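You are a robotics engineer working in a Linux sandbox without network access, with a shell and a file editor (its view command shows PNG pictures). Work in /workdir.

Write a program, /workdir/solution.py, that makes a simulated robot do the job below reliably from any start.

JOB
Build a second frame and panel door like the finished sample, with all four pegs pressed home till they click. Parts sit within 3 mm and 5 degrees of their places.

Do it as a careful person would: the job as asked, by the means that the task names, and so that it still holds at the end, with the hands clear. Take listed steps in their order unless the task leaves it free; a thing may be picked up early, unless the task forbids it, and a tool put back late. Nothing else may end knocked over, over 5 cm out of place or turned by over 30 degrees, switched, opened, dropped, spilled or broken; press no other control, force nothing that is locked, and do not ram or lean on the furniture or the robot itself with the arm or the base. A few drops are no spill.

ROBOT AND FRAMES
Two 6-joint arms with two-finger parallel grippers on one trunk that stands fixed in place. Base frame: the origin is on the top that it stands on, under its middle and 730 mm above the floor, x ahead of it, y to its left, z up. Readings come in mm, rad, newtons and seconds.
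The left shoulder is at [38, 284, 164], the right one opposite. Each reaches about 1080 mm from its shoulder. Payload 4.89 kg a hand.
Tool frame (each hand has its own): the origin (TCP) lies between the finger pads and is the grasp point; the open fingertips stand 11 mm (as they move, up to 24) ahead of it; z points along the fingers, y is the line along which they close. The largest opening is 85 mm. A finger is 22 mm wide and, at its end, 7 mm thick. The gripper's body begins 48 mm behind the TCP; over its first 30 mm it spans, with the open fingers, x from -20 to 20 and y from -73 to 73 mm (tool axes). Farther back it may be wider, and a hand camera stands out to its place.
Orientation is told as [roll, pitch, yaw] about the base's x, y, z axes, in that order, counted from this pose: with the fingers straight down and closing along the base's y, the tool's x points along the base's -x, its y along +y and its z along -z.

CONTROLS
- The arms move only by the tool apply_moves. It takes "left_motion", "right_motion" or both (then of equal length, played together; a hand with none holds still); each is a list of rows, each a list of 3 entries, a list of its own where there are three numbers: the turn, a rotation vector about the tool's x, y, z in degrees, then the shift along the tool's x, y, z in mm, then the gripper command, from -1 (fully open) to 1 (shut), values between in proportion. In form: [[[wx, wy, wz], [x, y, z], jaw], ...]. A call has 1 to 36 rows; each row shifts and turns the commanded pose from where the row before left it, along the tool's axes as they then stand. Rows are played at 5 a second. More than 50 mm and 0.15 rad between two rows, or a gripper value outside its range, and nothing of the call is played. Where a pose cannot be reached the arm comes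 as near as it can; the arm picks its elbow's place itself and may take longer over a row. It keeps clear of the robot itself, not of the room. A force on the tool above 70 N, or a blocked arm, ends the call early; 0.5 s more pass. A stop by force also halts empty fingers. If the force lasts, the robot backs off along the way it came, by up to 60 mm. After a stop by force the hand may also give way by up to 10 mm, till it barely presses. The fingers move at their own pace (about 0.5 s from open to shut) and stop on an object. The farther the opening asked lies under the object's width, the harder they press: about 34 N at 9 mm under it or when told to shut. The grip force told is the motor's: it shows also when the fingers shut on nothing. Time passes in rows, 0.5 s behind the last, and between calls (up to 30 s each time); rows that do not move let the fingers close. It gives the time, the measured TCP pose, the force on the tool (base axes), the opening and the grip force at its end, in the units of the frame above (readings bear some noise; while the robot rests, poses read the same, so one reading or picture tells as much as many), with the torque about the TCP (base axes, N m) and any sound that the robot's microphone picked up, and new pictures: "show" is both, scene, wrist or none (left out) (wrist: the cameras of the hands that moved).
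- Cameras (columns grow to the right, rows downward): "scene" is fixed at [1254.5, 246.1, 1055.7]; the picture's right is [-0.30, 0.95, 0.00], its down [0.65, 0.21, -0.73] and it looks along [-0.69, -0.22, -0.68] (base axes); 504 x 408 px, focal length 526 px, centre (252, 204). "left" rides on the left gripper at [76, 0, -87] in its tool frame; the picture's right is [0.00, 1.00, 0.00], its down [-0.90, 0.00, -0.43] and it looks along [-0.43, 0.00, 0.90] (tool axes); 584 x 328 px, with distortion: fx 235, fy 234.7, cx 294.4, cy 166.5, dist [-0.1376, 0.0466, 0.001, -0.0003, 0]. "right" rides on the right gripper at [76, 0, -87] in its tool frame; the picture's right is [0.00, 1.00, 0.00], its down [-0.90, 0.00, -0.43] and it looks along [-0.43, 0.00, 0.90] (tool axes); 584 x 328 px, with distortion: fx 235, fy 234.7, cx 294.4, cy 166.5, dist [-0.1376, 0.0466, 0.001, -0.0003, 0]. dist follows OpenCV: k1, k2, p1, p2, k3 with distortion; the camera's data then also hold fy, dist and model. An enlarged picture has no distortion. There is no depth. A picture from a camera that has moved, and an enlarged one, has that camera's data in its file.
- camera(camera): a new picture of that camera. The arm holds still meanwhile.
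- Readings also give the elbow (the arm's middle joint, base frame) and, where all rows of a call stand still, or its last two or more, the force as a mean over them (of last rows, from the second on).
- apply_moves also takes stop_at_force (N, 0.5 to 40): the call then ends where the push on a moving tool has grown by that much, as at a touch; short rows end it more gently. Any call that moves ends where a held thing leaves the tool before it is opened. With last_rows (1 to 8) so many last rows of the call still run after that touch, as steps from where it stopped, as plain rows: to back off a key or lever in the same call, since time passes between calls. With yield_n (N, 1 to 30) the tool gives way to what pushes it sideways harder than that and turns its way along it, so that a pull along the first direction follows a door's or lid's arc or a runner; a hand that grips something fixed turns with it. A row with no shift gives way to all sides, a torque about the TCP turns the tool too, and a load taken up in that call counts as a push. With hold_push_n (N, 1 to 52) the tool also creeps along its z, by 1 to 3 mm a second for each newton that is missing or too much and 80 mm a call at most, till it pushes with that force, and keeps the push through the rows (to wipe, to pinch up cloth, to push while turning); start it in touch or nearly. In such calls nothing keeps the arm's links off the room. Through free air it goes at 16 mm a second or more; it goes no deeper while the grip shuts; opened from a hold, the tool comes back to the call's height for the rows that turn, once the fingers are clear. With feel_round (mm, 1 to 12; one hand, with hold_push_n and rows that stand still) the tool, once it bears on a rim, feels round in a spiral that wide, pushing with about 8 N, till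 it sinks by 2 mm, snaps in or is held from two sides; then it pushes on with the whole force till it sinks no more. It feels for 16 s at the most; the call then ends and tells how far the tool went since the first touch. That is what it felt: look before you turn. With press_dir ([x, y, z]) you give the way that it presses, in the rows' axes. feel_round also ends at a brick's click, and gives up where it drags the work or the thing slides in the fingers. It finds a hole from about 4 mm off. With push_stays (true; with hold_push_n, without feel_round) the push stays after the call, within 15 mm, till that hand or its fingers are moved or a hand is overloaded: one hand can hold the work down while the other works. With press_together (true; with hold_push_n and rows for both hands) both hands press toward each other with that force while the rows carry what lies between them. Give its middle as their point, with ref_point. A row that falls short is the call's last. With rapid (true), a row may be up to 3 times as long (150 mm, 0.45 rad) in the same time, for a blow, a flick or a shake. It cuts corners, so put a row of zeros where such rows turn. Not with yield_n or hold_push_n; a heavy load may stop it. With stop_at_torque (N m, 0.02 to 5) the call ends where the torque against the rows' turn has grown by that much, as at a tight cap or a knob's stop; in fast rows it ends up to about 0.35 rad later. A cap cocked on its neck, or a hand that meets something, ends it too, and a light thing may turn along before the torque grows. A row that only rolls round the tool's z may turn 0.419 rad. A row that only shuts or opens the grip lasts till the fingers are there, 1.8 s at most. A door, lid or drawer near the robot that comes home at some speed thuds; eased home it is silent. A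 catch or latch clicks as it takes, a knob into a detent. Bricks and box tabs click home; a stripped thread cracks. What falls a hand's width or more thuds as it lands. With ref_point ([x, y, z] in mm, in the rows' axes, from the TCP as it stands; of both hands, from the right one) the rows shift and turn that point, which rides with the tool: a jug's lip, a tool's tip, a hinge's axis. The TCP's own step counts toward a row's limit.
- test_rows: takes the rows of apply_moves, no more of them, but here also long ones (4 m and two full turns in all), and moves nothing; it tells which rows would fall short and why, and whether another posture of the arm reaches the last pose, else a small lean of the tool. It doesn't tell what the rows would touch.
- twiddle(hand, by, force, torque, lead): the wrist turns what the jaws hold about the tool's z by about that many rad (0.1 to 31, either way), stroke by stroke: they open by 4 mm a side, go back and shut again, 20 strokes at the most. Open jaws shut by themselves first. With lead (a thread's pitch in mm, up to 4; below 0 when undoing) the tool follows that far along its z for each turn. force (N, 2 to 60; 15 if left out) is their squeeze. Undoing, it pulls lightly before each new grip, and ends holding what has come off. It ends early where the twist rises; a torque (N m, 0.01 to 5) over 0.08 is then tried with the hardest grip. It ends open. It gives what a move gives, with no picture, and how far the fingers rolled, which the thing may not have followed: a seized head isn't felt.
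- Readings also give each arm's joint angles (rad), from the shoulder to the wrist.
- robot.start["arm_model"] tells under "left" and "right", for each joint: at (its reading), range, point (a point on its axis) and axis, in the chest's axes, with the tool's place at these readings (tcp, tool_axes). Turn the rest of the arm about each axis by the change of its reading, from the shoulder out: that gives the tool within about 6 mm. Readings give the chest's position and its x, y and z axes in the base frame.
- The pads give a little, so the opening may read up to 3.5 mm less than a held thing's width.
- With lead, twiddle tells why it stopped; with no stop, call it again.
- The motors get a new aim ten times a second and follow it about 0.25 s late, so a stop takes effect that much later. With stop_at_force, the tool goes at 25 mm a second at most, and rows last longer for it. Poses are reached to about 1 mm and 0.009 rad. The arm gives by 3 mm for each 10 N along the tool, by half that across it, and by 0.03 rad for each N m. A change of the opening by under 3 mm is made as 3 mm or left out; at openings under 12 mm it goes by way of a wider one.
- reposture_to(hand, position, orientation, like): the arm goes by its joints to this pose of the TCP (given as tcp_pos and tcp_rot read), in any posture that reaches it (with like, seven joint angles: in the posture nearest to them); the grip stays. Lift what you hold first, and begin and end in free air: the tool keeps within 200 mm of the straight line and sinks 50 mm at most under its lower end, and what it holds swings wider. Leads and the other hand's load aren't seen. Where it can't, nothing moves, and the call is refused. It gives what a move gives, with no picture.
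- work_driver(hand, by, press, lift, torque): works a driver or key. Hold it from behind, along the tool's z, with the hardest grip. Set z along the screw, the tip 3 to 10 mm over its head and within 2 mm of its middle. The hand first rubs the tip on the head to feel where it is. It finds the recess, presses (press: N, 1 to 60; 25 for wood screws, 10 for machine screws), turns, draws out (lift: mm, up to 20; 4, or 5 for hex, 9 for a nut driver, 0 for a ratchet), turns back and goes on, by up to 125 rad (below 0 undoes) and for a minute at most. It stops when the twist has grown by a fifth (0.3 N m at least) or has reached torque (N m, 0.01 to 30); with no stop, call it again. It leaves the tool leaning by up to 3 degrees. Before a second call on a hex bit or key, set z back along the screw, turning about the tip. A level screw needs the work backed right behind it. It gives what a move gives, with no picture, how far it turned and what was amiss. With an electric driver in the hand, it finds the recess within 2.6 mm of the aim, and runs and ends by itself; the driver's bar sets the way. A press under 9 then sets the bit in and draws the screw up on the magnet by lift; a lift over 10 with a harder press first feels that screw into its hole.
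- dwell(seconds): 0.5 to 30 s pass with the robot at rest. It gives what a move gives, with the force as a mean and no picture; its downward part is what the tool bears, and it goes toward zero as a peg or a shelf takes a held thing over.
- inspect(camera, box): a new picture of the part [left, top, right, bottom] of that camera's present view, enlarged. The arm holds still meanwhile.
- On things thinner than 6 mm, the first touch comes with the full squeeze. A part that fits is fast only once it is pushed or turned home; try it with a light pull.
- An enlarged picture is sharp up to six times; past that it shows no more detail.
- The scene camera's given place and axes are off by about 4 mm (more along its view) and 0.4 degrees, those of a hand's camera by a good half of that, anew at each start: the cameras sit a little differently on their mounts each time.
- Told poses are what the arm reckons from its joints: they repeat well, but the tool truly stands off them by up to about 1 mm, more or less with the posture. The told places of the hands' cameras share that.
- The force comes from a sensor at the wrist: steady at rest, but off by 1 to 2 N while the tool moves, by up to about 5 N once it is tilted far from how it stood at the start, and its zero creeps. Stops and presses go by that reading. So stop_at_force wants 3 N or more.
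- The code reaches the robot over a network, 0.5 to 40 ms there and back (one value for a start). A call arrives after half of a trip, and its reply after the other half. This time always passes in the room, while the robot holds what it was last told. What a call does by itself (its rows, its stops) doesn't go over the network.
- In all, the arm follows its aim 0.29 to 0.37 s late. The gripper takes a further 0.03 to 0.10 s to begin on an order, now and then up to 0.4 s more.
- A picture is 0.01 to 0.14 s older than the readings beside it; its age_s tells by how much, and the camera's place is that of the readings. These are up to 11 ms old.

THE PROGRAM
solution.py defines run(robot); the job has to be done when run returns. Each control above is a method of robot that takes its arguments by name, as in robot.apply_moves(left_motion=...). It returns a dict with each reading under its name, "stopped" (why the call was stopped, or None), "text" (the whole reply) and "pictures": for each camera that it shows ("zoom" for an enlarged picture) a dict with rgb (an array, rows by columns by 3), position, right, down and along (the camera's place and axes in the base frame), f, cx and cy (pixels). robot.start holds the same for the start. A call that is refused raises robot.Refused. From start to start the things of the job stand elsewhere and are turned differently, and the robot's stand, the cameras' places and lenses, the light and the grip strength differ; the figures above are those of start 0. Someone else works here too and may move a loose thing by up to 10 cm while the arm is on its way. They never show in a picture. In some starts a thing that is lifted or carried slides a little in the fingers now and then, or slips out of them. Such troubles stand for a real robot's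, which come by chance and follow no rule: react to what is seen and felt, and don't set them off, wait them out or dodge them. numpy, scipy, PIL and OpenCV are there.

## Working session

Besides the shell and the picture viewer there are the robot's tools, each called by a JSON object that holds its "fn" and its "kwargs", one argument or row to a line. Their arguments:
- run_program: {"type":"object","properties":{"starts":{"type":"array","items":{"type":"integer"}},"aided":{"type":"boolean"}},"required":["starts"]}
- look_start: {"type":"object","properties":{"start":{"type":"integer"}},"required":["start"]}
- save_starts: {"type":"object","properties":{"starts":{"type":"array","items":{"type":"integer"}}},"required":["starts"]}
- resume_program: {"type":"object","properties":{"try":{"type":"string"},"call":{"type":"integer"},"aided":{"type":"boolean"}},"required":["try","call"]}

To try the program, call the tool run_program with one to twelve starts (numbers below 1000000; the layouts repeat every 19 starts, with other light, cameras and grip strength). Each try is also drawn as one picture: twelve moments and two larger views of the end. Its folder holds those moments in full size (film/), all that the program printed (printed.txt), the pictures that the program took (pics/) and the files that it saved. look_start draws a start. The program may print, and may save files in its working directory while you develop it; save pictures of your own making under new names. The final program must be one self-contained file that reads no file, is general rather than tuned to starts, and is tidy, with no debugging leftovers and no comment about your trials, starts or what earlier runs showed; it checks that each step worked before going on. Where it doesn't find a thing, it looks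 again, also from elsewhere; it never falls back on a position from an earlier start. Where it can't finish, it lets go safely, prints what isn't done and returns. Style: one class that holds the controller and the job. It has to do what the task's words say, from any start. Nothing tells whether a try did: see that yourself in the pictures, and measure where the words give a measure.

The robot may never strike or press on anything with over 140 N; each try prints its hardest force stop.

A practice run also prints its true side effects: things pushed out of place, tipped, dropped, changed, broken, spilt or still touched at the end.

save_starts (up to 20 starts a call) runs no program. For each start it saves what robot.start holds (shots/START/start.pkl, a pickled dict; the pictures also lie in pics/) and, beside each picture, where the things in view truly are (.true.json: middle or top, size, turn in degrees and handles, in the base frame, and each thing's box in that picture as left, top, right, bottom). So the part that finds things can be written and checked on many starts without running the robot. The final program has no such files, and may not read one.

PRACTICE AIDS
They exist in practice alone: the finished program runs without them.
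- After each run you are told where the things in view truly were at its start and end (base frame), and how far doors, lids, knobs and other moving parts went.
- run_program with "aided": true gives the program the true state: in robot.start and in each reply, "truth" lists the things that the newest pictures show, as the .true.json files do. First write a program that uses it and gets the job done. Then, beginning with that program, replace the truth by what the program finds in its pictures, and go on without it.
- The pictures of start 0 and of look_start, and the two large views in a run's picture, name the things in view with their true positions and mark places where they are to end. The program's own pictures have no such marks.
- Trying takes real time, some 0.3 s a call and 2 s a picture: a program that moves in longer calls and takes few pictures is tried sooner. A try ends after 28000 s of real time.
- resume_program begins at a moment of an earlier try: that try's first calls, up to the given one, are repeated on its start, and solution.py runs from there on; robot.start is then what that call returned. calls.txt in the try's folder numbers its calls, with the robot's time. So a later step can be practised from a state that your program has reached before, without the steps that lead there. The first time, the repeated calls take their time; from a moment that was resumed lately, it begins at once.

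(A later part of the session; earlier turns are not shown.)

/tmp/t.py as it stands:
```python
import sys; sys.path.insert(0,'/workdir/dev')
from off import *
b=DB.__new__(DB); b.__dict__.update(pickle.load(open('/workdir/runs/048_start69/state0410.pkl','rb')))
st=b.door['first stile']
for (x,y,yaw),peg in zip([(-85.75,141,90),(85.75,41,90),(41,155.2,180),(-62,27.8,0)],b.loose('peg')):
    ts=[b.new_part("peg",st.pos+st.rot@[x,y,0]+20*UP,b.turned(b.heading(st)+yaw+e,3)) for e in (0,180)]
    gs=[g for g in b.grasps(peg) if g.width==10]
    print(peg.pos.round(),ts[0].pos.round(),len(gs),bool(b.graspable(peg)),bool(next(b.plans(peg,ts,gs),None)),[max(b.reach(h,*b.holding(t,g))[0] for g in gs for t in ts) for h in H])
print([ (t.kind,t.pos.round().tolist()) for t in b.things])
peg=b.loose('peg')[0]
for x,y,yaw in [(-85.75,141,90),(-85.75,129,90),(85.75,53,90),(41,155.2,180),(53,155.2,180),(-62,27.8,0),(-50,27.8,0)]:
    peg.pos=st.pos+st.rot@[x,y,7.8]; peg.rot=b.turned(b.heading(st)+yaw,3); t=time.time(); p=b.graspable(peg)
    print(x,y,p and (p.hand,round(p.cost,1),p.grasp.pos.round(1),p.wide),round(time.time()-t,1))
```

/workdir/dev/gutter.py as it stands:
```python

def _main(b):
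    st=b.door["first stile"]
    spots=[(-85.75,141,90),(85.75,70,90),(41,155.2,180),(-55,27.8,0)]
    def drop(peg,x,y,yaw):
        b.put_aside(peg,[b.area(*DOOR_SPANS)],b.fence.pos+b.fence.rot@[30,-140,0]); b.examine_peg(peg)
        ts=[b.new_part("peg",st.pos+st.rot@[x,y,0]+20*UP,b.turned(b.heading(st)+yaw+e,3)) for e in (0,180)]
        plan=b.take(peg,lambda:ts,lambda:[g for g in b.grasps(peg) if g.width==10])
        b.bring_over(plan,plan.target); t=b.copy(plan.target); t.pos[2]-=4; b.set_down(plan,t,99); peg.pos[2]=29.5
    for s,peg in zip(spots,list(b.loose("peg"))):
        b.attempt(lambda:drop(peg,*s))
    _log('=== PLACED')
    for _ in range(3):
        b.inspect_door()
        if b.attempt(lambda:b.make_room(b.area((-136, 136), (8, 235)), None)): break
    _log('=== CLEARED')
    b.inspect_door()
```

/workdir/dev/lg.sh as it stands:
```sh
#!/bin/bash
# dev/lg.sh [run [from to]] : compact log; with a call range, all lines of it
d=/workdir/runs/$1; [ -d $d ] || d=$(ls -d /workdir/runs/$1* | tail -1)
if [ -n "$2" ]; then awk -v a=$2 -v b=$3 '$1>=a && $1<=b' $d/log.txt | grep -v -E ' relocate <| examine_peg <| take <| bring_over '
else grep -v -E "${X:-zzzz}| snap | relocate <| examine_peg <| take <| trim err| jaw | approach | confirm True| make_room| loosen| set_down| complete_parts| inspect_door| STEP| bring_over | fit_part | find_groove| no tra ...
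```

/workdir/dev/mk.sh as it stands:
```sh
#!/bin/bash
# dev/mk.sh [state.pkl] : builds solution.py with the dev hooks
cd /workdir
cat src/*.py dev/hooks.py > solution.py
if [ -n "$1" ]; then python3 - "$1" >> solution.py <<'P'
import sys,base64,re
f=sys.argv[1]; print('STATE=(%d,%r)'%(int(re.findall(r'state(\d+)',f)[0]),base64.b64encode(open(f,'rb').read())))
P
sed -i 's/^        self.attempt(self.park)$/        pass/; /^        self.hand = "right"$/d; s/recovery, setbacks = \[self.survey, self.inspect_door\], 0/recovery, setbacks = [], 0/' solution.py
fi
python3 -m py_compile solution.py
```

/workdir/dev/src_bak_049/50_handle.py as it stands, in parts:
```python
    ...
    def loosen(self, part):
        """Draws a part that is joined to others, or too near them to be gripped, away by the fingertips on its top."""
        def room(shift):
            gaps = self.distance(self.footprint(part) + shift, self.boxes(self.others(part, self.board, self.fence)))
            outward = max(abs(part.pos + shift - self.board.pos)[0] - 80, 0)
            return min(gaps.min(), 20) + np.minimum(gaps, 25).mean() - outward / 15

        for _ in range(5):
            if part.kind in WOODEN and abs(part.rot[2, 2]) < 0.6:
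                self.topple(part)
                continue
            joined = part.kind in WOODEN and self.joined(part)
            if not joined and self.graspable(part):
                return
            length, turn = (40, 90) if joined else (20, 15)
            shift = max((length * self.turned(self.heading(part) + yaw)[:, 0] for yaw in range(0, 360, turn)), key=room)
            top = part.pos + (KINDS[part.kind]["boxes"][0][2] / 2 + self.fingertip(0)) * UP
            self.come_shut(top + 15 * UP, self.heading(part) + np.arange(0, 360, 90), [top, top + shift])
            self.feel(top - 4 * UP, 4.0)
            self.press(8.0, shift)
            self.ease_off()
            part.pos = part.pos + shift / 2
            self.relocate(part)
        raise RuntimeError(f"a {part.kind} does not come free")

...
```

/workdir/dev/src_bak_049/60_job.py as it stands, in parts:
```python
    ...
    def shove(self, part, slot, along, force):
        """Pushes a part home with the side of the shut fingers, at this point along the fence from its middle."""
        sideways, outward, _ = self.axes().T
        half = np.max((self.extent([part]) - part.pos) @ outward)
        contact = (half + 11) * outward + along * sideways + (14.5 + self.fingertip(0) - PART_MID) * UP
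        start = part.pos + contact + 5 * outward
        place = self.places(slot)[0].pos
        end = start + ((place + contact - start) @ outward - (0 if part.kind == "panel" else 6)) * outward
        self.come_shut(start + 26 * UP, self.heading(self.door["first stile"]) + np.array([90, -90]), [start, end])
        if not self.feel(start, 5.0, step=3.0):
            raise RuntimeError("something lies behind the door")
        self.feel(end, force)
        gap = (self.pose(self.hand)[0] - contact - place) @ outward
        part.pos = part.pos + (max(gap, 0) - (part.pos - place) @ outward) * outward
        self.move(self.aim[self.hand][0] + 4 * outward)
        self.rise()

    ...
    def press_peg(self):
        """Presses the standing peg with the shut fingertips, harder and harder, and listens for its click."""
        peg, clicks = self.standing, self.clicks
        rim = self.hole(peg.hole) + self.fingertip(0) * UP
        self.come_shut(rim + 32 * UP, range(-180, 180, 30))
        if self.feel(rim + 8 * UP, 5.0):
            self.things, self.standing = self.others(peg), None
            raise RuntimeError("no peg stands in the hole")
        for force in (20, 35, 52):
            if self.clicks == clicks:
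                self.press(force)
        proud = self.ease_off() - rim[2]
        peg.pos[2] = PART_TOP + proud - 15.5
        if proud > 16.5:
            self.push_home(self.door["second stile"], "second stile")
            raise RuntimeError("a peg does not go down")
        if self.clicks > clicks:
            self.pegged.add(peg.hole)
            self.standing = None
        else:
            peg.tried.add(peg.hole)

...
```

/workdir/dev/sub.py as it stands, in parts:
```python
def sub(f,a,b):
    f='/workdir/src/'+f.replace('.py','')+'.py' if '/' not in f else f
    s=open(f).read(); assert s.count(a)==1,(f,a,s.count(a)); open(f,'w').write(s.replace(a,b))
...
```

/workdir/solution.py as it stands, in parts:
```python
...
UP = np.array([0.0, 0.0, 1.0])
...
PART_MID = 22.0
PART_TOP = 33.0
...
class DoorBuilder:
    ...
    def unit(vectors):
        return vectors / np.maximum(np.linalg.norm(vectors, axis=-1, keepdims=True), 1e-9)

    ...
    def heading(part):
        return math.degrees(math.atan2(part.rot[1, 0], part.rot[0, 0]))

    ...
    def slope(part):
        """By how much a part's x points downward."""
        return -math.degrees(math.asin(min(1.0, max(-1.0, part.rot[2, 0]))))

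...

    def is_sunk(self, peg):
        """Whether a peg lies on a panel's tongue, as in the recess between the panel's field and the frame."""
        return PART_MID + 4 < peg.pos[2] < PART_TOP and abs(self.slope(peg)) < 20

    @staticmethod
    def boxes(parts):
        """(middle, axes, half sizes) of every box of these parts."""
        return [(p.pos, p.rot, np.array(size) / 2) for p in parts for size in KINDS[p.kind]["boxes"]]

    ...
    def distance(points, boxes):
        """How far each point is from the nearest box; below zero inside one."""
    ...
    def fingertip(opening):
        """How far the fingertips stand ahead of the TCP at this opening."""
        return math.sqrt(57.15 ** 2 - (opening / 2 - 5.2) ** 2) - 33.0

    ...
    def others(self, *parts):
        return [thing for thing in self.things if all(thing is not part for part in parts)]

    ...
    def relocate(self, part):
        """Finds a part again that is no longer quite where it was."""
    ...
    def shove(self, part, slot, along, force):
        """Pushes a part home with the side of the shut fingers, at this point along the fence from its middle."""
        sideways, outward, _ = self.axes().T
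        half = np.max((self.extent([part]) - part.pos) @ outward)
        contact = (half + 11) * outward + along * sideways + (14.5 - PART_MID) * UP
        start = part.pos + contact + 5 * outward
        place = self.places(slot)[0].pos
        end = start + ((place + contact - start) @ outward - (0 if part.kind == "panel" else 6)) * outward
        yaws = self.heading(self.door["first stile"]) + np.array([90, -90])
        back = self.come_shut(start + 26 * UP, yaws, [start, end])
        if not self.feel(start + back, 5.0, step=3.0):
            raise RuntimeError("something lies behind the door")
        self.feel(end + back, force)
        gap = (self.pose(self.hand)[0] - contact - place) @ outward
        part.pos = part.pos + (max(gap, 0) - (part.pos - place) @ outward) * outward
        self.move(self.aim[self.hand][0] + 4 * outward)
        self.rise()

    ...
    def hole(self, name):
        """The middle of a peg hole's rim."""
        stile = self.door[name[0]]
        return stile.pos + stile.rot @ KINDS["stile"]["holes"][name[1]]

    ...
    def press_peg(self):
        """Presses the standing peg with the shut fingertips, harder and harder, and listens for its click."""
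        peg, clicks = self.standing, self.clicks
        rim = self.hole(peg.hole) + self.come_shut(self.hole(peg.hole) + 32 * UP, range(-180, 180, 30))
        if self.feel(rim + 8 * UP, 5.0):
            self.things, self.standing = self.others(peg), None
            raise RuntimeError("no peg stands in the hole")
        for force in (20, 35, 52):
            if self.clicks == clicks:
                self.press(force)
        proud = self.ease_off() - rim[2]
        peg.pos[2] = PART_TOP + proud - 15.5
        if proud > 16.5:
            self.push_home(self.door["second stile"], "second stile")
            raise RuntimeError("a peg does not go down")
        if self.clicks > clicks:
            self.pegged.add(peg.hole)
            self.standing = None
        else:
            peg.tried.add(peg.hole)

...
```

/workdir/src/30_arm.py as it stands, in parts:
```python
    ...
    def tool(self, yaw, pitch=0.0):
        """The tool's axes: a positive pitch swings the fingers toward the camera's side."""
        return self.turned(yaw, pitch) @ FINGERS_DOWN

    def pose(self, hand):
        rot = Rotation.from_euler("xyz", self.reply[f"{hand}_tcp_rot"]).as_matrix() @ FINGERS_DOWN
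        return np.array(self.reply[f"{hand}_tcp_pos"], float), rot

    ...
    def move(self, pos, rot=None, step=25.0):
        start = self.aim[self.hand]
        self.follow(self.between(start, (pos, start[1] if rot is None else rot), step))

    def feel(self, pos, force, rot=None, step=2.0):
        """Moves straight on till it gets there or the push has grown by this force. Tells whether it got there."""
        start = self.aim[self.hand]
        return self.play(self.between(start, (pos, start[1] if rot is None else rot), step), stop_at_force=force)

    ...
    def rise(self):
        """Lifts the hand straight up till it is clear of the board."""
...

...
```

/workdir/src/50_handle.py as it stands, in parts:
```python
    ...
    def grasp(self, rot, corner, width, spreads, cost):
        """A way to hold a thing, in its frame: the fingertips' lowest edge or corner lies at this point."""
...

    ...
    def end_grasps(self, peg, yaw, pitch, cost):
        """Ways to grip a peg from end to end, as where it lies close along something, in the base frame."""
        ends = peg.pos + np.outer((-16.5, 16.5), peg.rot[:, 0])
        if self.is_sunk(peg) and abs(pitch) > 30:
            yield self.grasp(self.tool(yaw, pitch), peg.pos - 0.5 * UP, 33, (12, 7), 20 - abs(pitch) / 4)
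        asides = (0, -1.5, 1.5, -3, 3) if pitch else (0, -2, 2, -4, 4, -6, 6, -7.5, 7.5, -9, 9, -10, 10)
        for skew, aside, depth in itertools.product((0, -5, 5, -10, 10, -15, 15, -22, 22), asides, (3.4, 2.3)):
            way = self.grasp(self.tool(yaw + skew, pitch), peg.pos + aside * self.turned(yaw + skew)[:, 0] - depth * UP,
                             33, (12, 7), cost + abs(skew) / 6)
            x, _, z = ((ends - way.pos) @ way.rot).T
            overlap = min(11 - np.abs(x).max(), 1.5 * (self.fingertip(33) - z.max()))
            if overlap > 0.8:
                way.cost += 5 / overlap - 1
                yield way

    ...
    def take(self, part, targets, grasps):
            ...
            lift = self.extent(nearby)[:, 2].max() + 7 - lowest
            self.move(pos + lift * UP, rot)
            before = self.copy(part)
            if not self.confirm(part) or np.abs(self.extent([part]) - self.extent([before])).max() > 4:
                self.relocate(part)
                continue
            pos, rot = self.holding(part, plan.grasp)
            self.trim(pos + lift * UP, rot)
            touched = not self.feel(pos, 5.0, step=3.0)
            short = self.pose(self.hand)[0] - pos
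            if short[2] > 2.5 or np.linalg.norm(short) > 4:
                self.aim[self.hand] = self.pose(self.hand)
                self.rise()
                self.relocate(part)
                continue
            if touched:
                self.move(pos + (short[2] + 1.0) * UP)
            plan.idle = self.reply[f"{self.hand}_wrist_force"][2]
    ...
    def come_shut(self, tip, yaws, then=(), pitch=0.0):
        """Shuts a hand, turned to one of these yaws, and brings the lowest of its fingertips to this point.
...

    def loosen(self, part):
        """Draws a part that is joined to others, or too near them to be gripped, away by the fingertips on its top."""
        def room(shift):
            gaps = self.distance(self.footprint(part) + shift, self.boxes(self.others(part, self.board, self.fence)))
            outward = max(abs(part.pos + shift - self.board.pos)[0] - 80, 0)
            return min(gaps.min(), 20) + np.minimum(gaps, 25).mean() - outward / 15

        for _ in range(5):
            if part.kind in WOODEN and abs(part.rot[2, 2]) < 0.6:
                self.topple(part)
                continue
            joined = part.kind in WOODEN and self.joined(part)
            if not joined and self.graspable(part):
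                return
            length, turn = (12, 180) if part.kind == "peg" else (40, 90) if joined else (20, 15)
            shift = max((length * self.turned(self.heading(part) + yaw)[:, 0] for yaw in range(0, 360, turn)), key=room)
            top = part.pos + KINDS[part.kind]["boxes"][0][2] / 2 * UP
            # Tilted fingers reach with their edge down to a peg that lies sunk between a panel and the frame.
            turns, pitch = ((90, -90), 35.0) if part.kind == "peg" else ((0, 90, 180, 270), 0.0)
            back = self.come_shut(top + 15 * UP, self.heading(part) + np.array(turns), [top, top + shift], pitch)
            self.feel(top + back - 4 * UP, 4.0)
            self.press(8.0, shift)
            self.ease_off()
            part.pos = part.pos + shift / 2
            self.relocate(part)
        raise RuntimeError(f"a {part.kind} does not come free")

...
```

```bash
cd /workdir; rm -f runs/054_*/v*.pkl; cp dev/src_bak_049/50_handle.py dev/src_bak_049/30_arm.py src/; cat > /tmp/e.py <<'E'
import sys; sys.path.insert(0,'/workdir/dev')
from sub import *
sub('60_job','''        contact = (half + 11) * outward + along * sideways + (14.5 - PART_MID) * UP
''','''        contact = (half + 11) * outward + along * sideways + (14.5 + self.fingertip(0) - PART_MID) * UP
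''')
sub('60_job','''        yaws = self.heading(self.door["first stile"]) + np.array([90, -90])
        back = self.come_shut(start + 26 * UP, yaws, [start, end])
        if not self.feel(start + back, 5.0, step=3.0):
            raise RuntimeError("something lies behind the door")
        self.feel(end + back, force)
''','''        self.come_shut(start + 26 * UP, self.heading(self.door["first stile"]) + np.array([90, -90]), [start, end])
        if not self.feel(start, 5.0, step=3.0):
            raise RuntimeError("something lies behind the door")
        self.feel(end, force)
''')
sub('60_job','''        rim = self.hole(peg.hole) + self.come_shut(self.hole(peg.hole) + 32 * UP, range(-180, 180, 30))
''','''        rim = self.hole(peg.hole) + self.fingertip(0) * UP
        self.come_shut(rim + 32 * UP, range(-180, 180, 30))
''')
sub('10_geom','''    def is_sunk(self, peg):
        """Whether a peg lies on a panel's tongue, as in the recess between the panel's field and the frame."""
        return PART_MID + 4 < peg.pos[2] < PART_TOP and abs(self.slope(peg)) < 20
''','''    def is_sunk(self, thing):
        """Whether this is a peg that lies on a tongue, as in the recess between a panel's field and the frame."""
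        return thing.kind == "peg" and PART_MID + 4 < thing.pos[2] < PART_TOP and abs(self.slope(thing)) < 20
''')
sub('50_handle','''        asides = (0, -1.5, 1.5, -3, 3) if pitch''','''        if self.is_sunk(peg) and pitch > 40:
            yield self.grasp(self.tool(yaw, pitch), peg.pos - 2.3 * UP, 33, (12, 7), 4.0)
        asides = (0, -1.5, 1.5, -3, 3) if pitch''')
sub('50_handle','''            touched = not self.feel(pos, 5.0, step=3.0)
''','''            touched = not self.feel(pos, 12.0 if self.is_sunk(part) else 5.0, step=3.0)
''')
sub('50_handle','''    def loosen(self, part):
''','''    def nudge_peg(self, peg):
        """Pushes a sunk peg out of a corner by its head, which stands a little proud of the frame."""
        axis, around = self.unit(peg.rot[:, 0] * [1, 1, 0]), self.boxes(self.others(peg))
        sign = max((1, -1), key=lambda sign: self.distance(peg.pos + sign * 26 * axis, around))
        start = peg.pos * [1, 1, 0] - sign * 30 * axis + (PART_TOP + self.fingertip(0)) * UP
        stroke = (19 if sign > 0 else -40) * axis
        self.come_shut(start + 15 * UP, self.heading(peg) + np.array([90, -90]), [start, start + stroke])
        self.feel(start - 3 * UP, 4.0, step=1.0)
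        start[2] = self.pose(self.hand)[0][2] + 0.8
        self.move(start)
        self.feel(start + stroke, 5.0)
        self.rise()
        self.relocate(peg)

    def loosen(self, part):
''')
sub('50_handle','''            length, turn = (40, 90) if joined else (20, 15)
''','''            if self.is_sunk(part):
                self.nudge_peg(part)
                continue
            length, turn = (40, 90) if joined else (20, 15)
''')
E
python3 /tmp/e.py; python3 /tmp/tidy.py | grep -E "long |unused"; diff -r dev/src_bak_049 src | grep -c '^[<>]'; python3 /tmp/t.py | tail -7; dev/mk.sh runs/048_start69/state0410.pkl; cat dev/gutter.py >> solution.py; echo "MAXCALLS=410+600" >> solution.py; python3 -m py_compile solution.py && echo built
```

```text
unused methods ['__init__']
unused consts []
long []
56
-85.75 141 None 2.0
-85.75 129 ('right', np.float64(5.8), array([-1.1, -9.7, 21.2]), 40) 0.5
85.75 53 ('right', np.float64(7.3), array([-1.1, -9.7, 21.2]), 40) 0.8
41 155.2 None 1.8
53 155.2 ('right', np.float64(5.5), array([-1.1, -9.7, 21.2]), 45) 0.4
-62 27.8 ('right', np.float64(18.3), array([-1.2,  4.2, 22.8]), 40) 2.3
-50 27.8 ('right', np.float64(17.8), array([-1.2,  4.2, 22.8]), 40) 2.3
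built
```

{"fn": "resume_program", "kwargs": {
  "try": "048_start69",
  "call": 410,
  "aided": true
}}

```text
start 69: the program ran to its end; ended at 982 s after 339 calls; force stops 0; side effects: none; picture: runs/055_start69/film.png
truly, at the start (base frame, mm): door stile middle [348.0, 498.0, 22.0], turned -90.0 degrees; narrow door rail middle [454.0, 63.0, 22.0], turned -170.0 degrees; wide door rail middle [416.0, -154.0, 22.0], turned -107.0 degrees; wide door rail middle [324.0, -172.0, 22.0], turned -90.0 degrees; raised panel middle [432.0, 362.0, 22.0], turned -147.0 degrees; raised panel middle [230.0, 271.0, 22.0], turned 13.0 degrees; dark peg middle [267.0, -147.0, 15.0], turned -8.0 degrees; door stile middle [348.0, -18.0, 22.0], turned 90.0 degrees; panel door parts board middle [360.0, 0.0, 8.0], turned 90.0 degrees; peg block middle [232.0, -172.0, 20.0], turned 90.0 degrees; turned knob middle [225.0, 662.0, 193.0], turned 90.0 degrees; finished sample door middle [348.0, -408.0, 29.0], turned 90.0 degrees; split spindle middle [236.0, 585.0, 82.0], turned 90.0 degrees
truly, at the end (base frame, mm): door stile middle [347.0, 165.0, 22.0], turned -90.0 degrees; narrow door rail middle [347.0, 73.0, 22.0], turned 90.0 degrees; wide door rail middle [461.0, 74.0, 22.0], turned 90.0 degrees; wide door rail middle [234.0, 73.0, 22.0], turned -90.0 degrees; raised panel middle [403.0, 73.0, 22.0], turned -90.0 degrees; raised panel middle [292.0, 73.0, 22.0], turned 90.0 degrees; dark peg middle [315.0, -190.0, 15.0], turned -93.0 degrees; dark peg middle [402.0, -125.0, 15.0], turned -104.0 degrees; dark peg middle [316.0, -125.0, 15.0], turned -102.0 degrees; dark peg middle [399.0, 399.0, 15.0], turned 95.0 degrees; door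 stile middle [347.0, -18.0, 22.0], turned 90.0 degrees; panel door parts board middle [360.0, 0.0, 8.0], turned 90.0 degrees; peg block middle [232.0, -172.0, 20.0], turned 90.0 degrees
real 357 s, calls 749, pics 64
```

```bash
cd /workdir; r=$(ls runs | tail -1); n=$(grep PLACED runs/$r/log.txt | awk '{print $1}'); W=110 dev/lg.sh $r $n 2000 | grep -v -E "snap|robot: \[\]$|relocated|trim|confirm True|put_aside|carry|set_down|loosen|make_room|jaw (34|45)" | head -56
```

```text
605 === PLACED
605 inspect_door
608 door first :<stile 346.7 -17.8 y0.0 s0.94>d[-0.3 0.2 0.0] y90 far ra:[-0.5 0.1] near r:[-0.4 1.6] middle:[
614 examined <peg 261.6 123.1 29.8 y-90.4 t3.0 s0.93> d[0.6 0.1 0.8] y-14
618 feel [261.9 153.1 53.9] 4 STOP [0.5 -0.3 2.4] F [0.3 -0.1 0.4]
620 feel [261.7 134.1 57.1] 5 ok [0.3 -0.2 -0.4] F [-0.2 1.0 0.3]
627 examined <peg 261.7 112.3 29.8 y-90.7 t3.0 s0.97> d[0.7 0.3 0.8] y-13
629 approach <plan left g[-1.2 -4.2 22.8] w33 wide40 rel45 c17.4> [257.5 112.4 97.6] R(179.3,35.0)
634 feel [257.5 112.4 52.6] 12 ok [-0.2 0.0 0.3] F [-0.9 2.2 3.1]
636 jaw 21.00 32.8 F [-1.2, 1.2, 3.3]
642 feel [315.9 -120.9 39.4] 5 ok [0.1 0.8 0.4] F [0.9 0.7 -0.1]
651 examined <peg 432.7 48.7 29.8 y-88.5 t3.0 s0.93> d[-0.3 -0.3 0.8] y-12
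653 approach <plan left g[-1.1 9.7 21.2] w33 wide40 rel45 c6.3> [442.4 48.9 96.0] R(1.5,48.0)
660 feel [442.4 48.9 51.0] 12 ok [0.3 0.4 0.7] F [-0.7 1.4 3.3]
662 jaw 21.00 33.2 F [0.3, 1.3, 0.4]
667 feel [400.9 -134.8 37.8] 5 ok [0.8 0.4 0.6] F [-1.4 1.8 0.7]
676 examined <peg 386.0 136.7 29.8 y-179.6 t3.0 s0.81> d[0.0 -0.3 0.8] y93
680 feel [356.0 136.5 53.9] 4 STOP [0.3 0.0 2.2] F [0.1 0.3 0.6]
682 feel [396.0 136.8 56.9] 5 STOP [-4.8 0.1 0.4] F [-0.2 0.2 -0.2]
689 examined <peg 392.5 136.9 29.8 y-178.5 t3.0 s0.97> d[0.5 -0.1 0.8] y96
693 feel [362.5 136.2 53.9] 4 STOP [-0.0 0.0 2.1] F [0.2 0.4 0.7]
695 feel [402.5 137.2 56.8] 5 STOP [-4.8 -0.1 1.0] F [-0.3 0.7 0.0]
702 examined <peg 399.1 137.3 29.8 y-179.0 t3.0 s0.89> d[0.1 0.3 0.8] y95
704 approach <plan left g[-1.1 -9.7 21.2] w33 wide40 rel45 c6.7> [399.0 147.1 96.0] R(91.0,48.0)
711 feel [399.0 147.1 51.0] 12 ok [-0.1 0.7 0.8] F [0.7 0.3 2.0]
713 jaw 21.00 33.2 F [1.9, 0.6, 0.1]
718 feel [400.1 409.7 37.8] 5 STOP [-1.0 0.1 0.3] F [1.3 0.6 0.0]
727 examined <peg 292.5 9.4 29.8 y179.7 t3.0 s0.93> d[0.5 0.4 0.8] y-94
729 approach <plan left g[-1.1 9.7 21.2] w33 wide45 rel45 c5.5> [292.4 -0.3 96.0] R(-90.3,48.0)
736 feel [292.4 -0.3 51.0] 12 ok [-0.8 -0.2 0.6] F [-2.1 2.6 4.4]
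738 jaw 21.00 33.2 F [-1.0, 2.7, 5.2]
743 feel [316.0 -199.9 37.8] 5 ok [-0.6 -0.1 -0.2] F [-1.8 2.4 5.4]
746 === CLEARED
746 inspect_door
749 door first :<stile 346.9 -18.1 y0.0 s0.94>d[-0.1 -0.1 0.0] y90 far ra:[-0.2 0.5] near r:[-0.1 0.8] middle:
```

```bash
cd /workdir; rm -f runs/0[45]*/v*.pkl; cp -r src dev/src_bak_055; cat src/*.py > solution.py; python3 -m py_compile solution.py && python3 /tmp/tidy.py; grep -n -E "open\(|pickle|truth|_log|import " solution.py; wc -l solution.py; md5sum solution.py
```

```text
unused methods ['__init__']
dup []
unused consts []
unread attrs set()
no doc, >3 lines ['__init__']
long []
longest fns [(30, 'survey'), (32, 'candidates'), (33, 'edge_hits'), (38, 'slide'), (44, 'fit'), (50, 'take')] 181 methods 2145 lines
[]
11:import functools
12:import itertools
13:import math
14:from types import SimpleNamespace
16:import cv2
17:import numpy as np
18:from scipy.optimize import linprog
19:from scipy.spatial.transform import Rotation
2145 solution.py
03c0389099d18571a25bd22136584dd5  solution.py
```

{"fn": "run_program", "kwargs": {
  "starts": [100,101,102,103,104,105,106,107,108,109,110,111]
}}

```text
start 100: the program ran to its end; ended at 1027 s after 757 calls; force stops 0; side effects: none; picture: runs/056_start100/film.png
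truly, at the start (base frame, mm): door stile middle [348.0, 498.0, 22.0], turned -90.0 degrees; narrow door rail middle [402.0, -172.0, 22.0], turned 90.0 degrees; wide door rail middle [480.0, -172.0, 22.0], turned 90.0 degrees; wide door rail middle [433.0, 64.0, 22.0], turned -8.0 degrees; raised panel middle [459.0, 355.0, 22.0], turned -5.0 degrees; raised panel middle [187.0, 191.0, 22.0], turned 111.0 degrees; door stile middle [348.0, -18.0, 22.0], turned 90.0 degrees; panel door parts board middle [360.0, 0.0, 8.0], turned 90.0 degrees; peg block middle [232.0, -172.0, 20.0], turned 90.0 degrees
truly, at the end (base frame, mm): door stile middle [349.0, 165.0, 22.0], turned -90.0 degrees; narrow door rail middle [350.0, 73.0, 22.0], turned 90.0 degrees; wide door rail middle [236.0, 73.0, 22.0], turned -90.0 degrees; wide door rail middle [463.0, 73.0, 22.0], turned 90.0 degrees; raised panel middle [405.0, 74.0, 22.0], turned -90.0 degrees; raised panel middle [295.0, 73.0, 22.0], turned 90.0 degrees; dark peg middle [463.0, -10.0, 30.0], turned -153.0 degrees; dark peg middle [463.0, 157.0, 30.0], turned -165.0 degrees; dark peg middle [236.0, 157.0, 30.0], turned -136.0 degrees; dark peg middle [236.0, -10.0, 30.0], turned 161.0 degrees; door stile middle [350.0, -18.0, 22.0], turned 90.0 degrees
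The door is built and all four pegs have clicked.

start 101: the program ran to its end; ended at 995 s after 807 calls; force stops 0; side effects: none; picture: runs/056_start101/film.png
truly, at the start (base frame, mm): door stile middle [348.0, 498.0, 22.0], turned -90.0 degrees; narrow door rail middle [402.0, -172.0, 22.0], turned 90.0 degrees; wide door rail middle [480.0, -172.0, 22.0], turned 90.0 degrees; wide door rail middle [420.0, 44.0, 22.0], turned 2.0 degrees; raised panel middle [434.0, 353.0, 22.0], turned 110.0 degrees; raised panel middle [269.0, 286.0, 22.0], turned 107.0 degrees; dark peg middle [197.0, -124.0, 15.0], turned 171.0 degrees; dark peg middle [160.0, -274.0, 5.0], turned 88.0 degrees; door stile middle [348.0, -18.0, 22.0], turned 90.0 degrees; panel door parts board middle [360.0, 0.0, 8.0], turned 90.0 degrees; split spindle middle [236.0, 585.0, 82.0], turned 90.0 degrees; turned knob middle [225.0, 662.0, 193.0], turned 90.0 degrees
truly, at the end (base frame, mm): door stile middle [351.0, 165.0, 22.0], turned -90.0 degrees; narrow door rail middle [351.0, 73.0, 22.0], turned 90.0 degrees; wide door rail middle [464.0, 73.0, 22.0], turned 90.0 degrees; wide door rail middle [237.0, 73.0, 22.0], turned -90.0 degrees; raised panel middle [406.0, 74.0, 22.0], turned 90.0 degrees; raised panel middle [295.0, 74.0, 22.0], turned 90.0 degrees; dark peg middle [237.0, 156.0, 30.0], turned -80.0 degrees; dark peg middle [464.0, 157.0, 30.0], turned -167.0 degrees; dark peg middle [464.0, -10.0, 30.0], turned -167.0 degrees; dark peg middle [237.0, -10.0, 30.0], turned 75.0 degrees; door stile middle [351.0, -18.0, 22.0], turned 90.0 degrees
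The door is built and all four pegs have clicked.

start 102: the program ran to its end; ended at 1222 s after 1013 calls; force stops 0; side effects: none; picture: runs/056_start102/film.png
truly, at the start (base frame, mm): door stile middle [348.0, 398.0, 22.0], turned -90.0 degrees; narrow door rail middle [402.0, -272.0, 22.0], turned 90.0 degrees; wide door rail middle [534.0, -274.0, 22.0], turned -91.0 degrees; wide door rail middle [324.0, -272.0, 22.0], turned -90.0 degrees; raised panel middle [463.0, 175.0, 22.0], turned -90.0 degrees; raised panel middle [227.0, 202.0, 22.0], turned 11.0 degrees; dark peg middle [238.0, -69.0, 15.0], turned 78.0 degrees; dark peg middle [159.0, -59.0, 5.0], turned 0.0 degrees; door stile middle [348.0, -118.0, 22.0], turned 90.0 degrees; panel door parts board middle [360.0, -100.0, 8.0], turned 90.0 degrees; peg block middle [232.0, -272.0, 20.0], turned 90.0 degrees; finished sample door middle [348.0, -508.0, 29.0], turned 90.0 degrees
truly, at the end (base frame, mm): door stile middle [351.0, 65.0, 22.0], turned -90.0 degrees; narrow door rail middle [351.0, -26.0, 22.0], turned 90.0 degrees; wide door rail middle [464.0, -26.0, 22.0], turned 90.0 degrees; wide door rail middle [238.0, -27.0, 22.0], turned -90.0 degrees; raised panel middle [406.0, -26.0, 22.0], turned -90.0 degrees; raised panel middle [295.0, -26.0, 22.0], turned 90.0 degrees; dark peg middle [238.0, 57.0, 30.0], turned 164.0 degrees; dark peg middle [238.0, -110.0, 30.0], turned 147.0 degrees; dark peg middle [465.0, -110.0, 30.0], turned -134.0 degrees; dark peg middle [465.0, 57.0, 30.0], turned 75.0 degrees; door stile middle [351.0, -118.0, 22.0], turned 90.0 degrees
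Setback: a move was stopped: stopped in row 13 (right hand): the held thing left the tool; the commanded pose is now the measured one
Setback: a move was stopped: stopped in row 3 (right hand): the held thing left the tool; the commanded pose is now the measured one
Setback: a peg is not where it was seen
The door is built and all four pegs have clicked.

start 103: the program ran to its end; ended at 1164 s after 902 calls; force stops 0; side effects: none; picture: runs/056_start103/film.png
truly, at the start (base frame, mm): door stile middle [278.0, 513.0, 22.0], turned -91.0 degrees; narrow door rail middle [402.0, -172.0, 22.0], turned 90.0 degrees; wide door rail middle [468.0, -172.0, 22.0], turned 86.0 degrees; wide door rail middle [324.0, -172.0, 22.0], turned -90.0 degrees; raised panel middle [337.0, 349.0, 22.0], turned 121.0 degrees; raised panel middle [279.0, 147.0, 22.0], turned -50.0 degrees; dark peg middle [289.0, 38.0, 15.0], turned 180.0 degrees; door stile middle [348.0, -18.0, 22.0], turned 90.0 degrees; split spindle middle [236.0, 585.0, 82.0], turned 90.0 degrees; panel door parts board middle [360.0, 0.0, 8.0], turned 90.0 degrees; spindle middle [225.0, 709.0, 96.0], turned 90.0 degrees; top rail middle [225.0, 780.0, 166.0], turned 90.0 degrees; split spindle middle [184.0, 585.0, 82.0], turned -170.0 degrees; spindle middle [225.0, 756.0, 96.0], turned 90.0 degrees; spindle block middle [210.0, 585.0, 11.0], turned 90.0 degrees; spindle middle [225.0, 803.0, 96.0], turned 90.0 degrees
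truly, at the end (base frame, mm): door stile middle [348.0, 165.0, 22.0], turned -90.0 degrees; narrow door rail middle [348.0, 73.0, 22.0], turned 90.0 degrees; wide door rail middle [461.0, 73.0, 22.0], turned 90.0 degrees; wide door rail middle [234.0, 74.0, 22.0], turned -90.0 degrees; raised panel middle [292.0, 74.0, 22.0], turned 90.0 degrees; raised panel middle [403.0, 73.0, 22.0], turned -90.0 degrees; dark peg middle [234.0, 157.0, 30.0], turned 131.0 degrees; dark peg middle [461.0, 157.0, 30.0], turned 40.0 degrees; dark peg middle [462.0, -10.0, 30.0], turned 165.0 degrees; dark peg middle [235.0, -10.0, 30.0], turned -58.0 degrees; door stile middle [348.0, -18.0, 22.0], turned 90.0 degrees
Setback: a move was stopped: stopped in row 19 (right hand): the held thing left the tool; the commanded pose is now the measured one
Setback: a peg is not where it was seen
Setback: a move was stopped: stopped in row 13 (left hand): the held thing left the tool; the commanded pose is now the measured one
The door is built and all four pegs have clicked.

start 104: the program ran to its end; ended at 1115 s after 846 calls; force stops 0; side effects: none; picture: runs/056_start104/film.png
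truly, at the start (base frame, mm): door stile middle [443.0, 524.0, 22.0], turned 28.0 degrees; narrow door rail middle [544.0, -198.0, 18.0], turned -90.0 degrees; wide door rail middle [480.0, -172.0, 22.0], turned 90.0 degrees; wide door rail middle [324.0, -172.0, 22.0], turned -90.0 degrees; raised panel middle [485.0, 209.0, 22.0], turned 96.0 degrees; raised panel middle [212.0, 239.0, 22.0], turned -8.0 degrees; dark peg middle [214.0, 112.0, 15.0], turned 168.0 degrees; door stile middle [327.0, 26.0, 22.0], turned -102.0 degrees; panel door parts board middle [360.0, 0.0, 8.0], turned 90.0 degrees; finished sample door middle [348.0, -408.0, 29.0], turned 90.0 degrees; peg block middle [232.0, -172.0, 20.0], turned 90.0 degrees
truly, at the end (base frame, mm): door stile middle [359.0, 165.0, 22.0], turned -90.0 degrees; narrow door rail middle [358.0, 73.0, 22.0], turned -90.0 degrees; wide door rail middle [472.0, 73.0, 22.0], turned 90.0 degrees; wide door rail middle [245.0, 73.0, 22.0], turned -90.0 degrees; raised panel middle [414.0, 73.0, 22.0], turned 90.0 degrees; raised panel middle [303.0, 73.0, 22.0], turned -90.0 degrees; dark peg middle [245.0, 156.0, 30.0], turned -138.0 degrees; dark peg middle [472.0, 156.0, 30.0], turned -168.0 degrees; dark peg middle [472.0, -10.0, 30.0], turned 165.0 degrees; dark peg middle [245.0, -10.0, 30.0], turned 133.0 degrees; door stile middle [358.0, -18.0, 22.0], turned 90.0 degrees
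The door is built and all four pegs have clicked.

start 105: the program ran to its end; ended at 1036 s after 806 calls; force stops 0; side effects: none; picture: runs/056_start105/film.png
truly, at the start (base frame, mm): door stile middle [426.0, 484.0, 22.0], turned 90.0 degrees; narrow door rail middle [402.0, -172.0, 22.0], turned 90.0 degrees; wide door rail middle [480.0, -172.0, 22.0], turned 90.0 degrees; wide door rail middle [324.0, -172.0, 22.0], turned -90.0 degrees; raised panel middle [378.0, 348.0, 22.0], turned -146.0 degrees; raised panel middle [289.0, 160.0, 22.0], turned -94.0 degrees; dark peg middle [275.0, -72.0, 15.0], turned -116.0 degrees; dark peg middle [287.0, 43.0, 15.0], turned 132.0 degrees; door stile middle [444.0, 107.0, 22.0], turned -155.0 degrees; panel door parts board middle [360.0, 0.0, 8.0], turned 90.0 degrees; split spindle middle [236.0, 585.0, 82.0], turned 90.0 degrees; turned knob middle [225.0, 662.0, 193.0], turned 90.0 degrees; split spindle middle [184.0, 585.0, 82.0], turned -170.0 degrees
truly, at the end (base frame, mm): door stile middle [358.0, 166.0, 22.0], turned -90.0 degrees; narrow door rail middle [358.0, 74.0, 22.0], turned 90.0 degrees; wide door rail middle [472.0, 74.0, 22.0], turned 90.0 degrees; wide door rail middle [245.0, 75.0, 22.0], turned -90.0 degrees; raised panel middle [413.0, 74.0, 22.0], turned -90.0 degrees; raised panel middle [302.0, 74.0, 22.0], turned -90.0 degrees; dark peg middle [244.0, 158.0, 30.0], turned -166.0 degrees; dark peg middle [245.0, -9.0, 30.0], turned 111.0 degrees; dark peg middle [472.0, -10.0, 30.0], turned -106.0 degrees; dark peg middle [471.0, 157.0, 30.0], turned 163.0 degrees; door stile middle [359.0, -18.0, 22.0], turned 90.0 degrees
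The door is built and all four pegs have clicked.

start 106: the program ran to its end; ended at 1014 s after 760 calls; force stops 0; side effects: none; picture: runs/056_start106/film.png
truly, at the start (base frame, mm): door stile middle [348.0, 498.0, 22.0], turned -90.0 degrees; narrow door rail middle [402.0, -172.0, 22.0], turned 90.0 degrees; wide door rail middle [480.0, -172.0, 22.0], turned 90.0 degrees; wide door rail middle [324.0, -172.0, 22.0], turned -90.0 degrees; raised panel middle [491.0, 361.0, 22.0], turned 97.0 degrees; raised panel middle [223.0, 280.0, 22.0], turned 93.0 degrees; dark peg middle [255.0, -228.0, 15.0], turned 169.0 degrees; dark peg middle [194.0, -262.0, 15.0], turned -115.0 degrees; dark peg middle [270.0, -156.0, 15.0], turned -160.0 degrees; dark peg middle [150.0, -139.0, 5.0], turned 146.0 degrees; door stile middle [411.0, 113.0, 22.0], turned -127.0 degrees; panel door parts board middle [360.0, 0.0, 8.0], turned 90.0 degrees; split spindle middle [236.0, 585.0, 82.0], turned 90.0 degrees; peg block middle [232.0, -172.0, 20.0], turned 90.0 degrees; split spindle middle [184.0, 585.0, 82.0], turned -170.0 degrees; spindle block middle [210.0, 585.0, 11.0], turned 90.0 degrees
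truly, at the end (base frame, mm): door stile middle [362.0, 165.0, 22.0], turned -90.0 degrees; narrow door rail middle [361.0, 74.0, 22.0], turned 90.0 degrees; wide door rail middle [248.0, 74.0, 22.0], turned -90.0 degrees; wide door rail middle [475.0, 74.0, 22.0], turned 90.0 degrees; raised panel middle [417.0, 73.0, 22.0], turned 90.0 degrees; raised panel middle [305.0, 74.0, 22.0], turned 90.0 degrees; dark peg middle [475.0, -10.0, 30.0], turned -165.0 degrees; dark peg middle [248.0, -9.0, 30.0], turned 126.0 degrees; dark peg middle [248.0, 157.0, 30.0], turned -139.0 degrees; dark peg middle [475.0, 157.0, 30.0], turned 11.0 degrees; door stile middle [362.0, -18.0, 22.0], turned 90.0 degrees
The door is built and all four pegs have clicked.

start 107: the program ran to its end; ended at 936 s after 734 calls; force stops 0; side effects: none; picture: runs/056_start107/film.png
truly, at the start (base frame, mm): door stile middle [348.0, 498.0, 22.0], turned -90.0 degrees; narrow door rail middle [454.0, 63.0, 22.0], turned -170.0 degrees; wide door rail middle [416.0, -154.0, 22.0], turned -107.0 degrees; wide door rail middle [324.0, -172.0, 22.0], turned -90.0 degrees; raised panel middle [432.0, 362.0, 22.0], turned -147.0 degrees; raised panel middle [230.0, 271.0, 22.0], turned 13.0 degrees; dark peg middle [194.0, -104.0, 15.0], turned 166.0 degrees; dark peg middle [261.0, -275.0, 15.0], turned -114.0 degrees; dark peg middle [195.0, -207.0, 15.0], turned -176.0 degrees; dark peg middle [267.0, -147.0, 15.0], turned -8.0 degrees; door stile middle [348.0, -18.0, 22.0], turned 90.0 degrees; panel door parts board middle [360.0, 0.0, 8.0], turned 90.0 degrees; peg block middle [232.0, -172.0, 20.0], turned 90.0 degrees; finished sample door middle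 [348.0, -408.0, 29.0], turned 90.0 degrees
truly, at the end (base frame, mm): door stile middle [349.0, 165.0, 22.0], turned -90.0 degrees; narrow door rail middle [349.0, 74.0, 22.0], turned -90.0 degrees; wide door rail middle [462.0, 73.0, 22.0], turned 90.0 degrees; wide door rail middle [235.0, 74.0, 22.0], turned -90.0 degrees; raised panel middle [405.0, 73.0, 22.0], turned -90.0 degrees; raised panel middle [293.0, 74.0, 22.0], turned 90.0 degrees; dark peg middle [462.0, -10.0, 30.0], turned -167.0 degrees; dark peg middle [462.0, 157.0, 30.0], turned -168.0 degrees; dark peg middle [235.0, 157.0, 30.0], turned -105.0 degrees; dark peg middle [235.0, -9.0, 30.0], turned 106.0 degrees; door stile middle [348.0, -18.0, 22.0], turned 90.0 degrees
Setback: a move was stopped: stopped in row 9 (right hand): the held thing left the tool; the commanded pose is now the measured one
Setback: a move was stopped: stopped in row 6 (right hand): the held thing left the tool; the commanded pose is now the measured one
The door is built and all four pegs have clicked.

start 108: the program ran to its end; ended at 936 s after 751 calls; force stops 0; side effects: none; picture: runs/056_start108/film.png
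truly, at the start (base frame, mm): door stile middle [348.0, 498.0, 22.0], turned -90.0 degrees; narrow door rail middle [402.0, -172.0, 22.0], turned 90.0 degrees; wide door rail middle [480.0, -172.0, 22.0], turned 90.0 degrees; wide door rail middle [324.0, -172.0, 22.0], turned -90.0 degrees; raised panel middle [412.0, 368.0, 22.0], turned 90.0 degrees; raised panel middle [215.0, 308.0, 22.0], turned 63.0 degrees; dark peg middle [267.0, 56.0, 15.0], turned 111.0 degrees; dark peg middle [267.0, -163.0, 15.0], turned -115.0 degrees; dark peg middle [241.0, 131.0, 15.0], turned -136.0 degrees; door stile middle [348.0, -18.0, 22.0], turned 90.0 degrees; panel door parts board middle [360.0, 0.0, 8.0], turned 90.0 degrees; split spindle middle [236.0, 585.0, 82.0], turned 90.0 degrees
truly, at the end (base frame, mm): door stile middle [350.0, 165.0, 22.0], turned -90.0 degrees; narrow door rail middle [350.0, 73.0, 22.0], turned 90.0 degrees; wide door rail middle [463.0, 73.0, 22.0], turned 90.0 degrees; wide door rail middle [236.0, 73.0, 22.0], turned -90.0 degrees; raised panel middle [405.0, 73.0, 22.0], turned 90.0 degrees; raised panel middle [294.0, 73.0, 22.0], turned 90.0 degrees; dark peg middle [463.0, -10.0, 30.0], turned 165.0 degrees; dark peg middle [463.0, 156.0, 30.0], turned 133.0 degrees; dark peg middle [236.0, 156.0, 30.0], turned -136.0 degrees; dark peg middle [236.0, -10.0, 30.0], turned 135.0 degrees; door stile middle [350.0, -18.0, 22.0], turned 90.0 degrees
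The door is built and all four pegs have clicked.

start 109: the program ran to its end; ended at 1033 s after 757 calls; force stops 0; side effects: none; picture: runs/056_start109/film.png
truly, at the start (base frame, mm): door stile middle [348.0, 398.0, 22.0], turned -90.0 degrees; narrow door rail middle [460.0, -233.0, 22.0], turned -166.0 degrees; wide door rail middle [466.0, 25.0, 22.0], turned 177.0 degrees; wide door rail middle [324.0, -272.0, 22.0], turned -90.0 degrees; raised panel middle [412.0, 268.0, 22.0], turned 90.0 degrees; raised panel middle [195.0, 219.0, 22.0], turned -99.0 degrees; dark peg middle [270.0, -236.0, 15.0], turned -146.0 degrees; dark peg middle [172.0, -199.0, 5.0], turned -157.0 degrees; dark peg middle [261.0, -298.0, 15.0], turned 138.0 degrees; dark peg middle [219.0, -7.0, 15.0], turned -125.0 degrees; door stile middle [348.0, -118.0, 22.0], turned 90.0 degrees; panel door parts board middle [360.0, -100.0, 8.0], turned 90.0 degrees
truly, at the end (base frame, mm): door stile middle [347.0, 65.0, 22.0], turned -90.0 degrees; narrow door rail middle [347.0, -27.0, 22.0], turned -90.0 degrees; wide door rail middle [460.0, -27.0, 22.0], turned 90.0 degrees; wide door rail middle [233.0, -27.0, 22.0], turned -90.0 degrees; raised panel middle [402.0, -26.0, 22.0], turned 90.0 degrees; raised panel middle [291.0, -26.0, 22.0], turned -90.0 degrees; dark peg middle [460.0, -110.0, 30.0], turned -165.0 degrees; dark peg middle [460.0, 57.0, 30.0], turned 77.0 degrees; dark peg middle [233.0, 56.0, 30.0], turned -105.0 degrees; dark peg middle [233.0, -110.0, 30.0], turned 105.0 degrees; door stile middle [347.0, -118.0, 22.0], turned 90.0 degrees
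The door is built and all four pegs have clicked.

start 110: the program ran to its end; ended at 975 s after 750 calls; force stops 0; side effects: none; picture: runs/056_start110/film.png
truly, at the start (base frame, mm): door stile middle [298.0, 539.0, 22.0], turned -96.0 degrees; narrow door rail middle [402.0, -122.0, 22.0], turned 90.0 degrees; wide door rail middle [480.0, -122.0, 22.0], turned 90.0 degrees; wide door rail middle [324.0, -122.0, 22.0], turned -90.0 degrees; raised panel middle [471.0, 410.0, 22.0], turned -144.0 degrees; raised panel middle [235.0, 313.0, 22.0], turned 177.0 degrees; dark peg middle [158.0, -231.0, 5.0], turned 4.0 degrees; dark peg middle [262.0, -131.0, 15.0], turned -5.0 degrees; door stile middle [351.0, 151.0, 22.0], turned -112.0 degrees; panel door parts board middle [360.0, 50.0, 8.0], turned 90.0 degrees; peg block middle [232.0, -122.0, 20.0], turned 90.0 degrees; split spindle middle [236.0, 635.0, 82.0], turned 90.0 degrees; finished sample door middle [348.0, -358.0, 29.0], turned 90.0 degrees
truly, at the end (base frame, mm): door stile middle [360.0, 215.0, 22.0], turned -90.0 degrees; narrow door rail middle [361.0, 124.0, 22.0], turned 91.0 degrees; wide door rail middle [475.0, 124.0, 22.0], turned 91.0 degrees; wide door rail middle [248.0, 124.0, 22.0], turned -89.0 degrees; raised panel middle [417.0, 124.0, 22.0], turned -90.0 degrees; raised panel middle [306.0, 123.0, 22.0], turned -90.0 degrees; dark peg middle [247.0, 207.0, 30.0], turned 103.0 degrees; dark peg middle [474.0, 207.0, 30.0], turned -129.0 degrees; dark peg middle [476.0, 40.0, 30.0], turned 164.0 degrees; dark peg middle [249.0, 40.0, 30.0], turned -130.0 degrees; door stile middle [362.0, 32.0, 22.0], turned 90.0 degrees
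The door is built and all four pegs have clicked.

start 111: the program ran to its end; ended at 980 s after 743 calls; force stops 0; side effects: none; picture: runs/056_start111/film.png
truly, at the start (base frame, mm): door stile middle [348.0, 498.0, 22.0], turned -90.0 degrees; narrow door rail middle [464.0, -151.0, 22.0], turned 113.0 degrees; wide door rail middle [377.0, 122.0, 22.0], turned 24.0 degrees; wide door rail middle [324.0, -172.0, 22.0], turned -90.0 degrees; raised panel middle [494.0, 345.0, 22.0], turned -97.0 degrees; raised panel middle [278.0, 307.0, 22.0], turned -109.0 degrees; door stile middle [348.0, -18.0, 22.0], turned 90.0 degrees; split spindle middle [236.0, 585.0, 82.0], turned 90.0 degrees; turned knob middle [225.0, 662.0, 193.0], turned 90.0 degrees; panel door parts board middle [360.0, 0.0, 8.0], turned 90.0 degrees; split spindle middle [184.0, 585.0, 82.0], turned -170.0 degrees; spindle middle [225.0, 709.0, 96.0], turned 90.0 degrees; spindle block middle [210.0, 585.0, 11.0], turned 90.0 degrees; top rail middle [225.0, 780.0, 166.0], turned 90.0 degrees; spindle middle [225.0, 756.0, 96.0], turned 90.0 degrees; peg block middle [232.0, -172.0, 20.0], turned 90.0 degrees
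truly, at the end (base frame, mm): door stile middle [349.0, 165.0, 22.0], turned -90.0 degrees; narrow door rail middle [348.0, 73.0, 22.0], turned 90.0 degrees; wide door rail middle [462.0, 73.0, 22.0], turned 90.0 degrees; wide door rail middle [235.0, 73.0, 22.0], turned -90.0 degrees; raised panel middle [404.0, 73.0, 22.0], turned -90.0 degrees; raised panel middle [293.0, 73.0, 22.0], turned -90.0 degrees; dark peg middle [462.0, -10.0, 30.0], turned -150.0 degrees; dark peg middle [462.0, 156.0, 30.0], turned -163.0 degrees; dark peg middle [235.0, 156.0, 30.0], turned -126.0 degrees; dark peg middle [235.0, -10.0, 30.0], turned 95.0 degrees; door stile middle [348.0, -18.0, 22.0], turned 90.0 degrees
The door is built and all four pegs have clicked.
```

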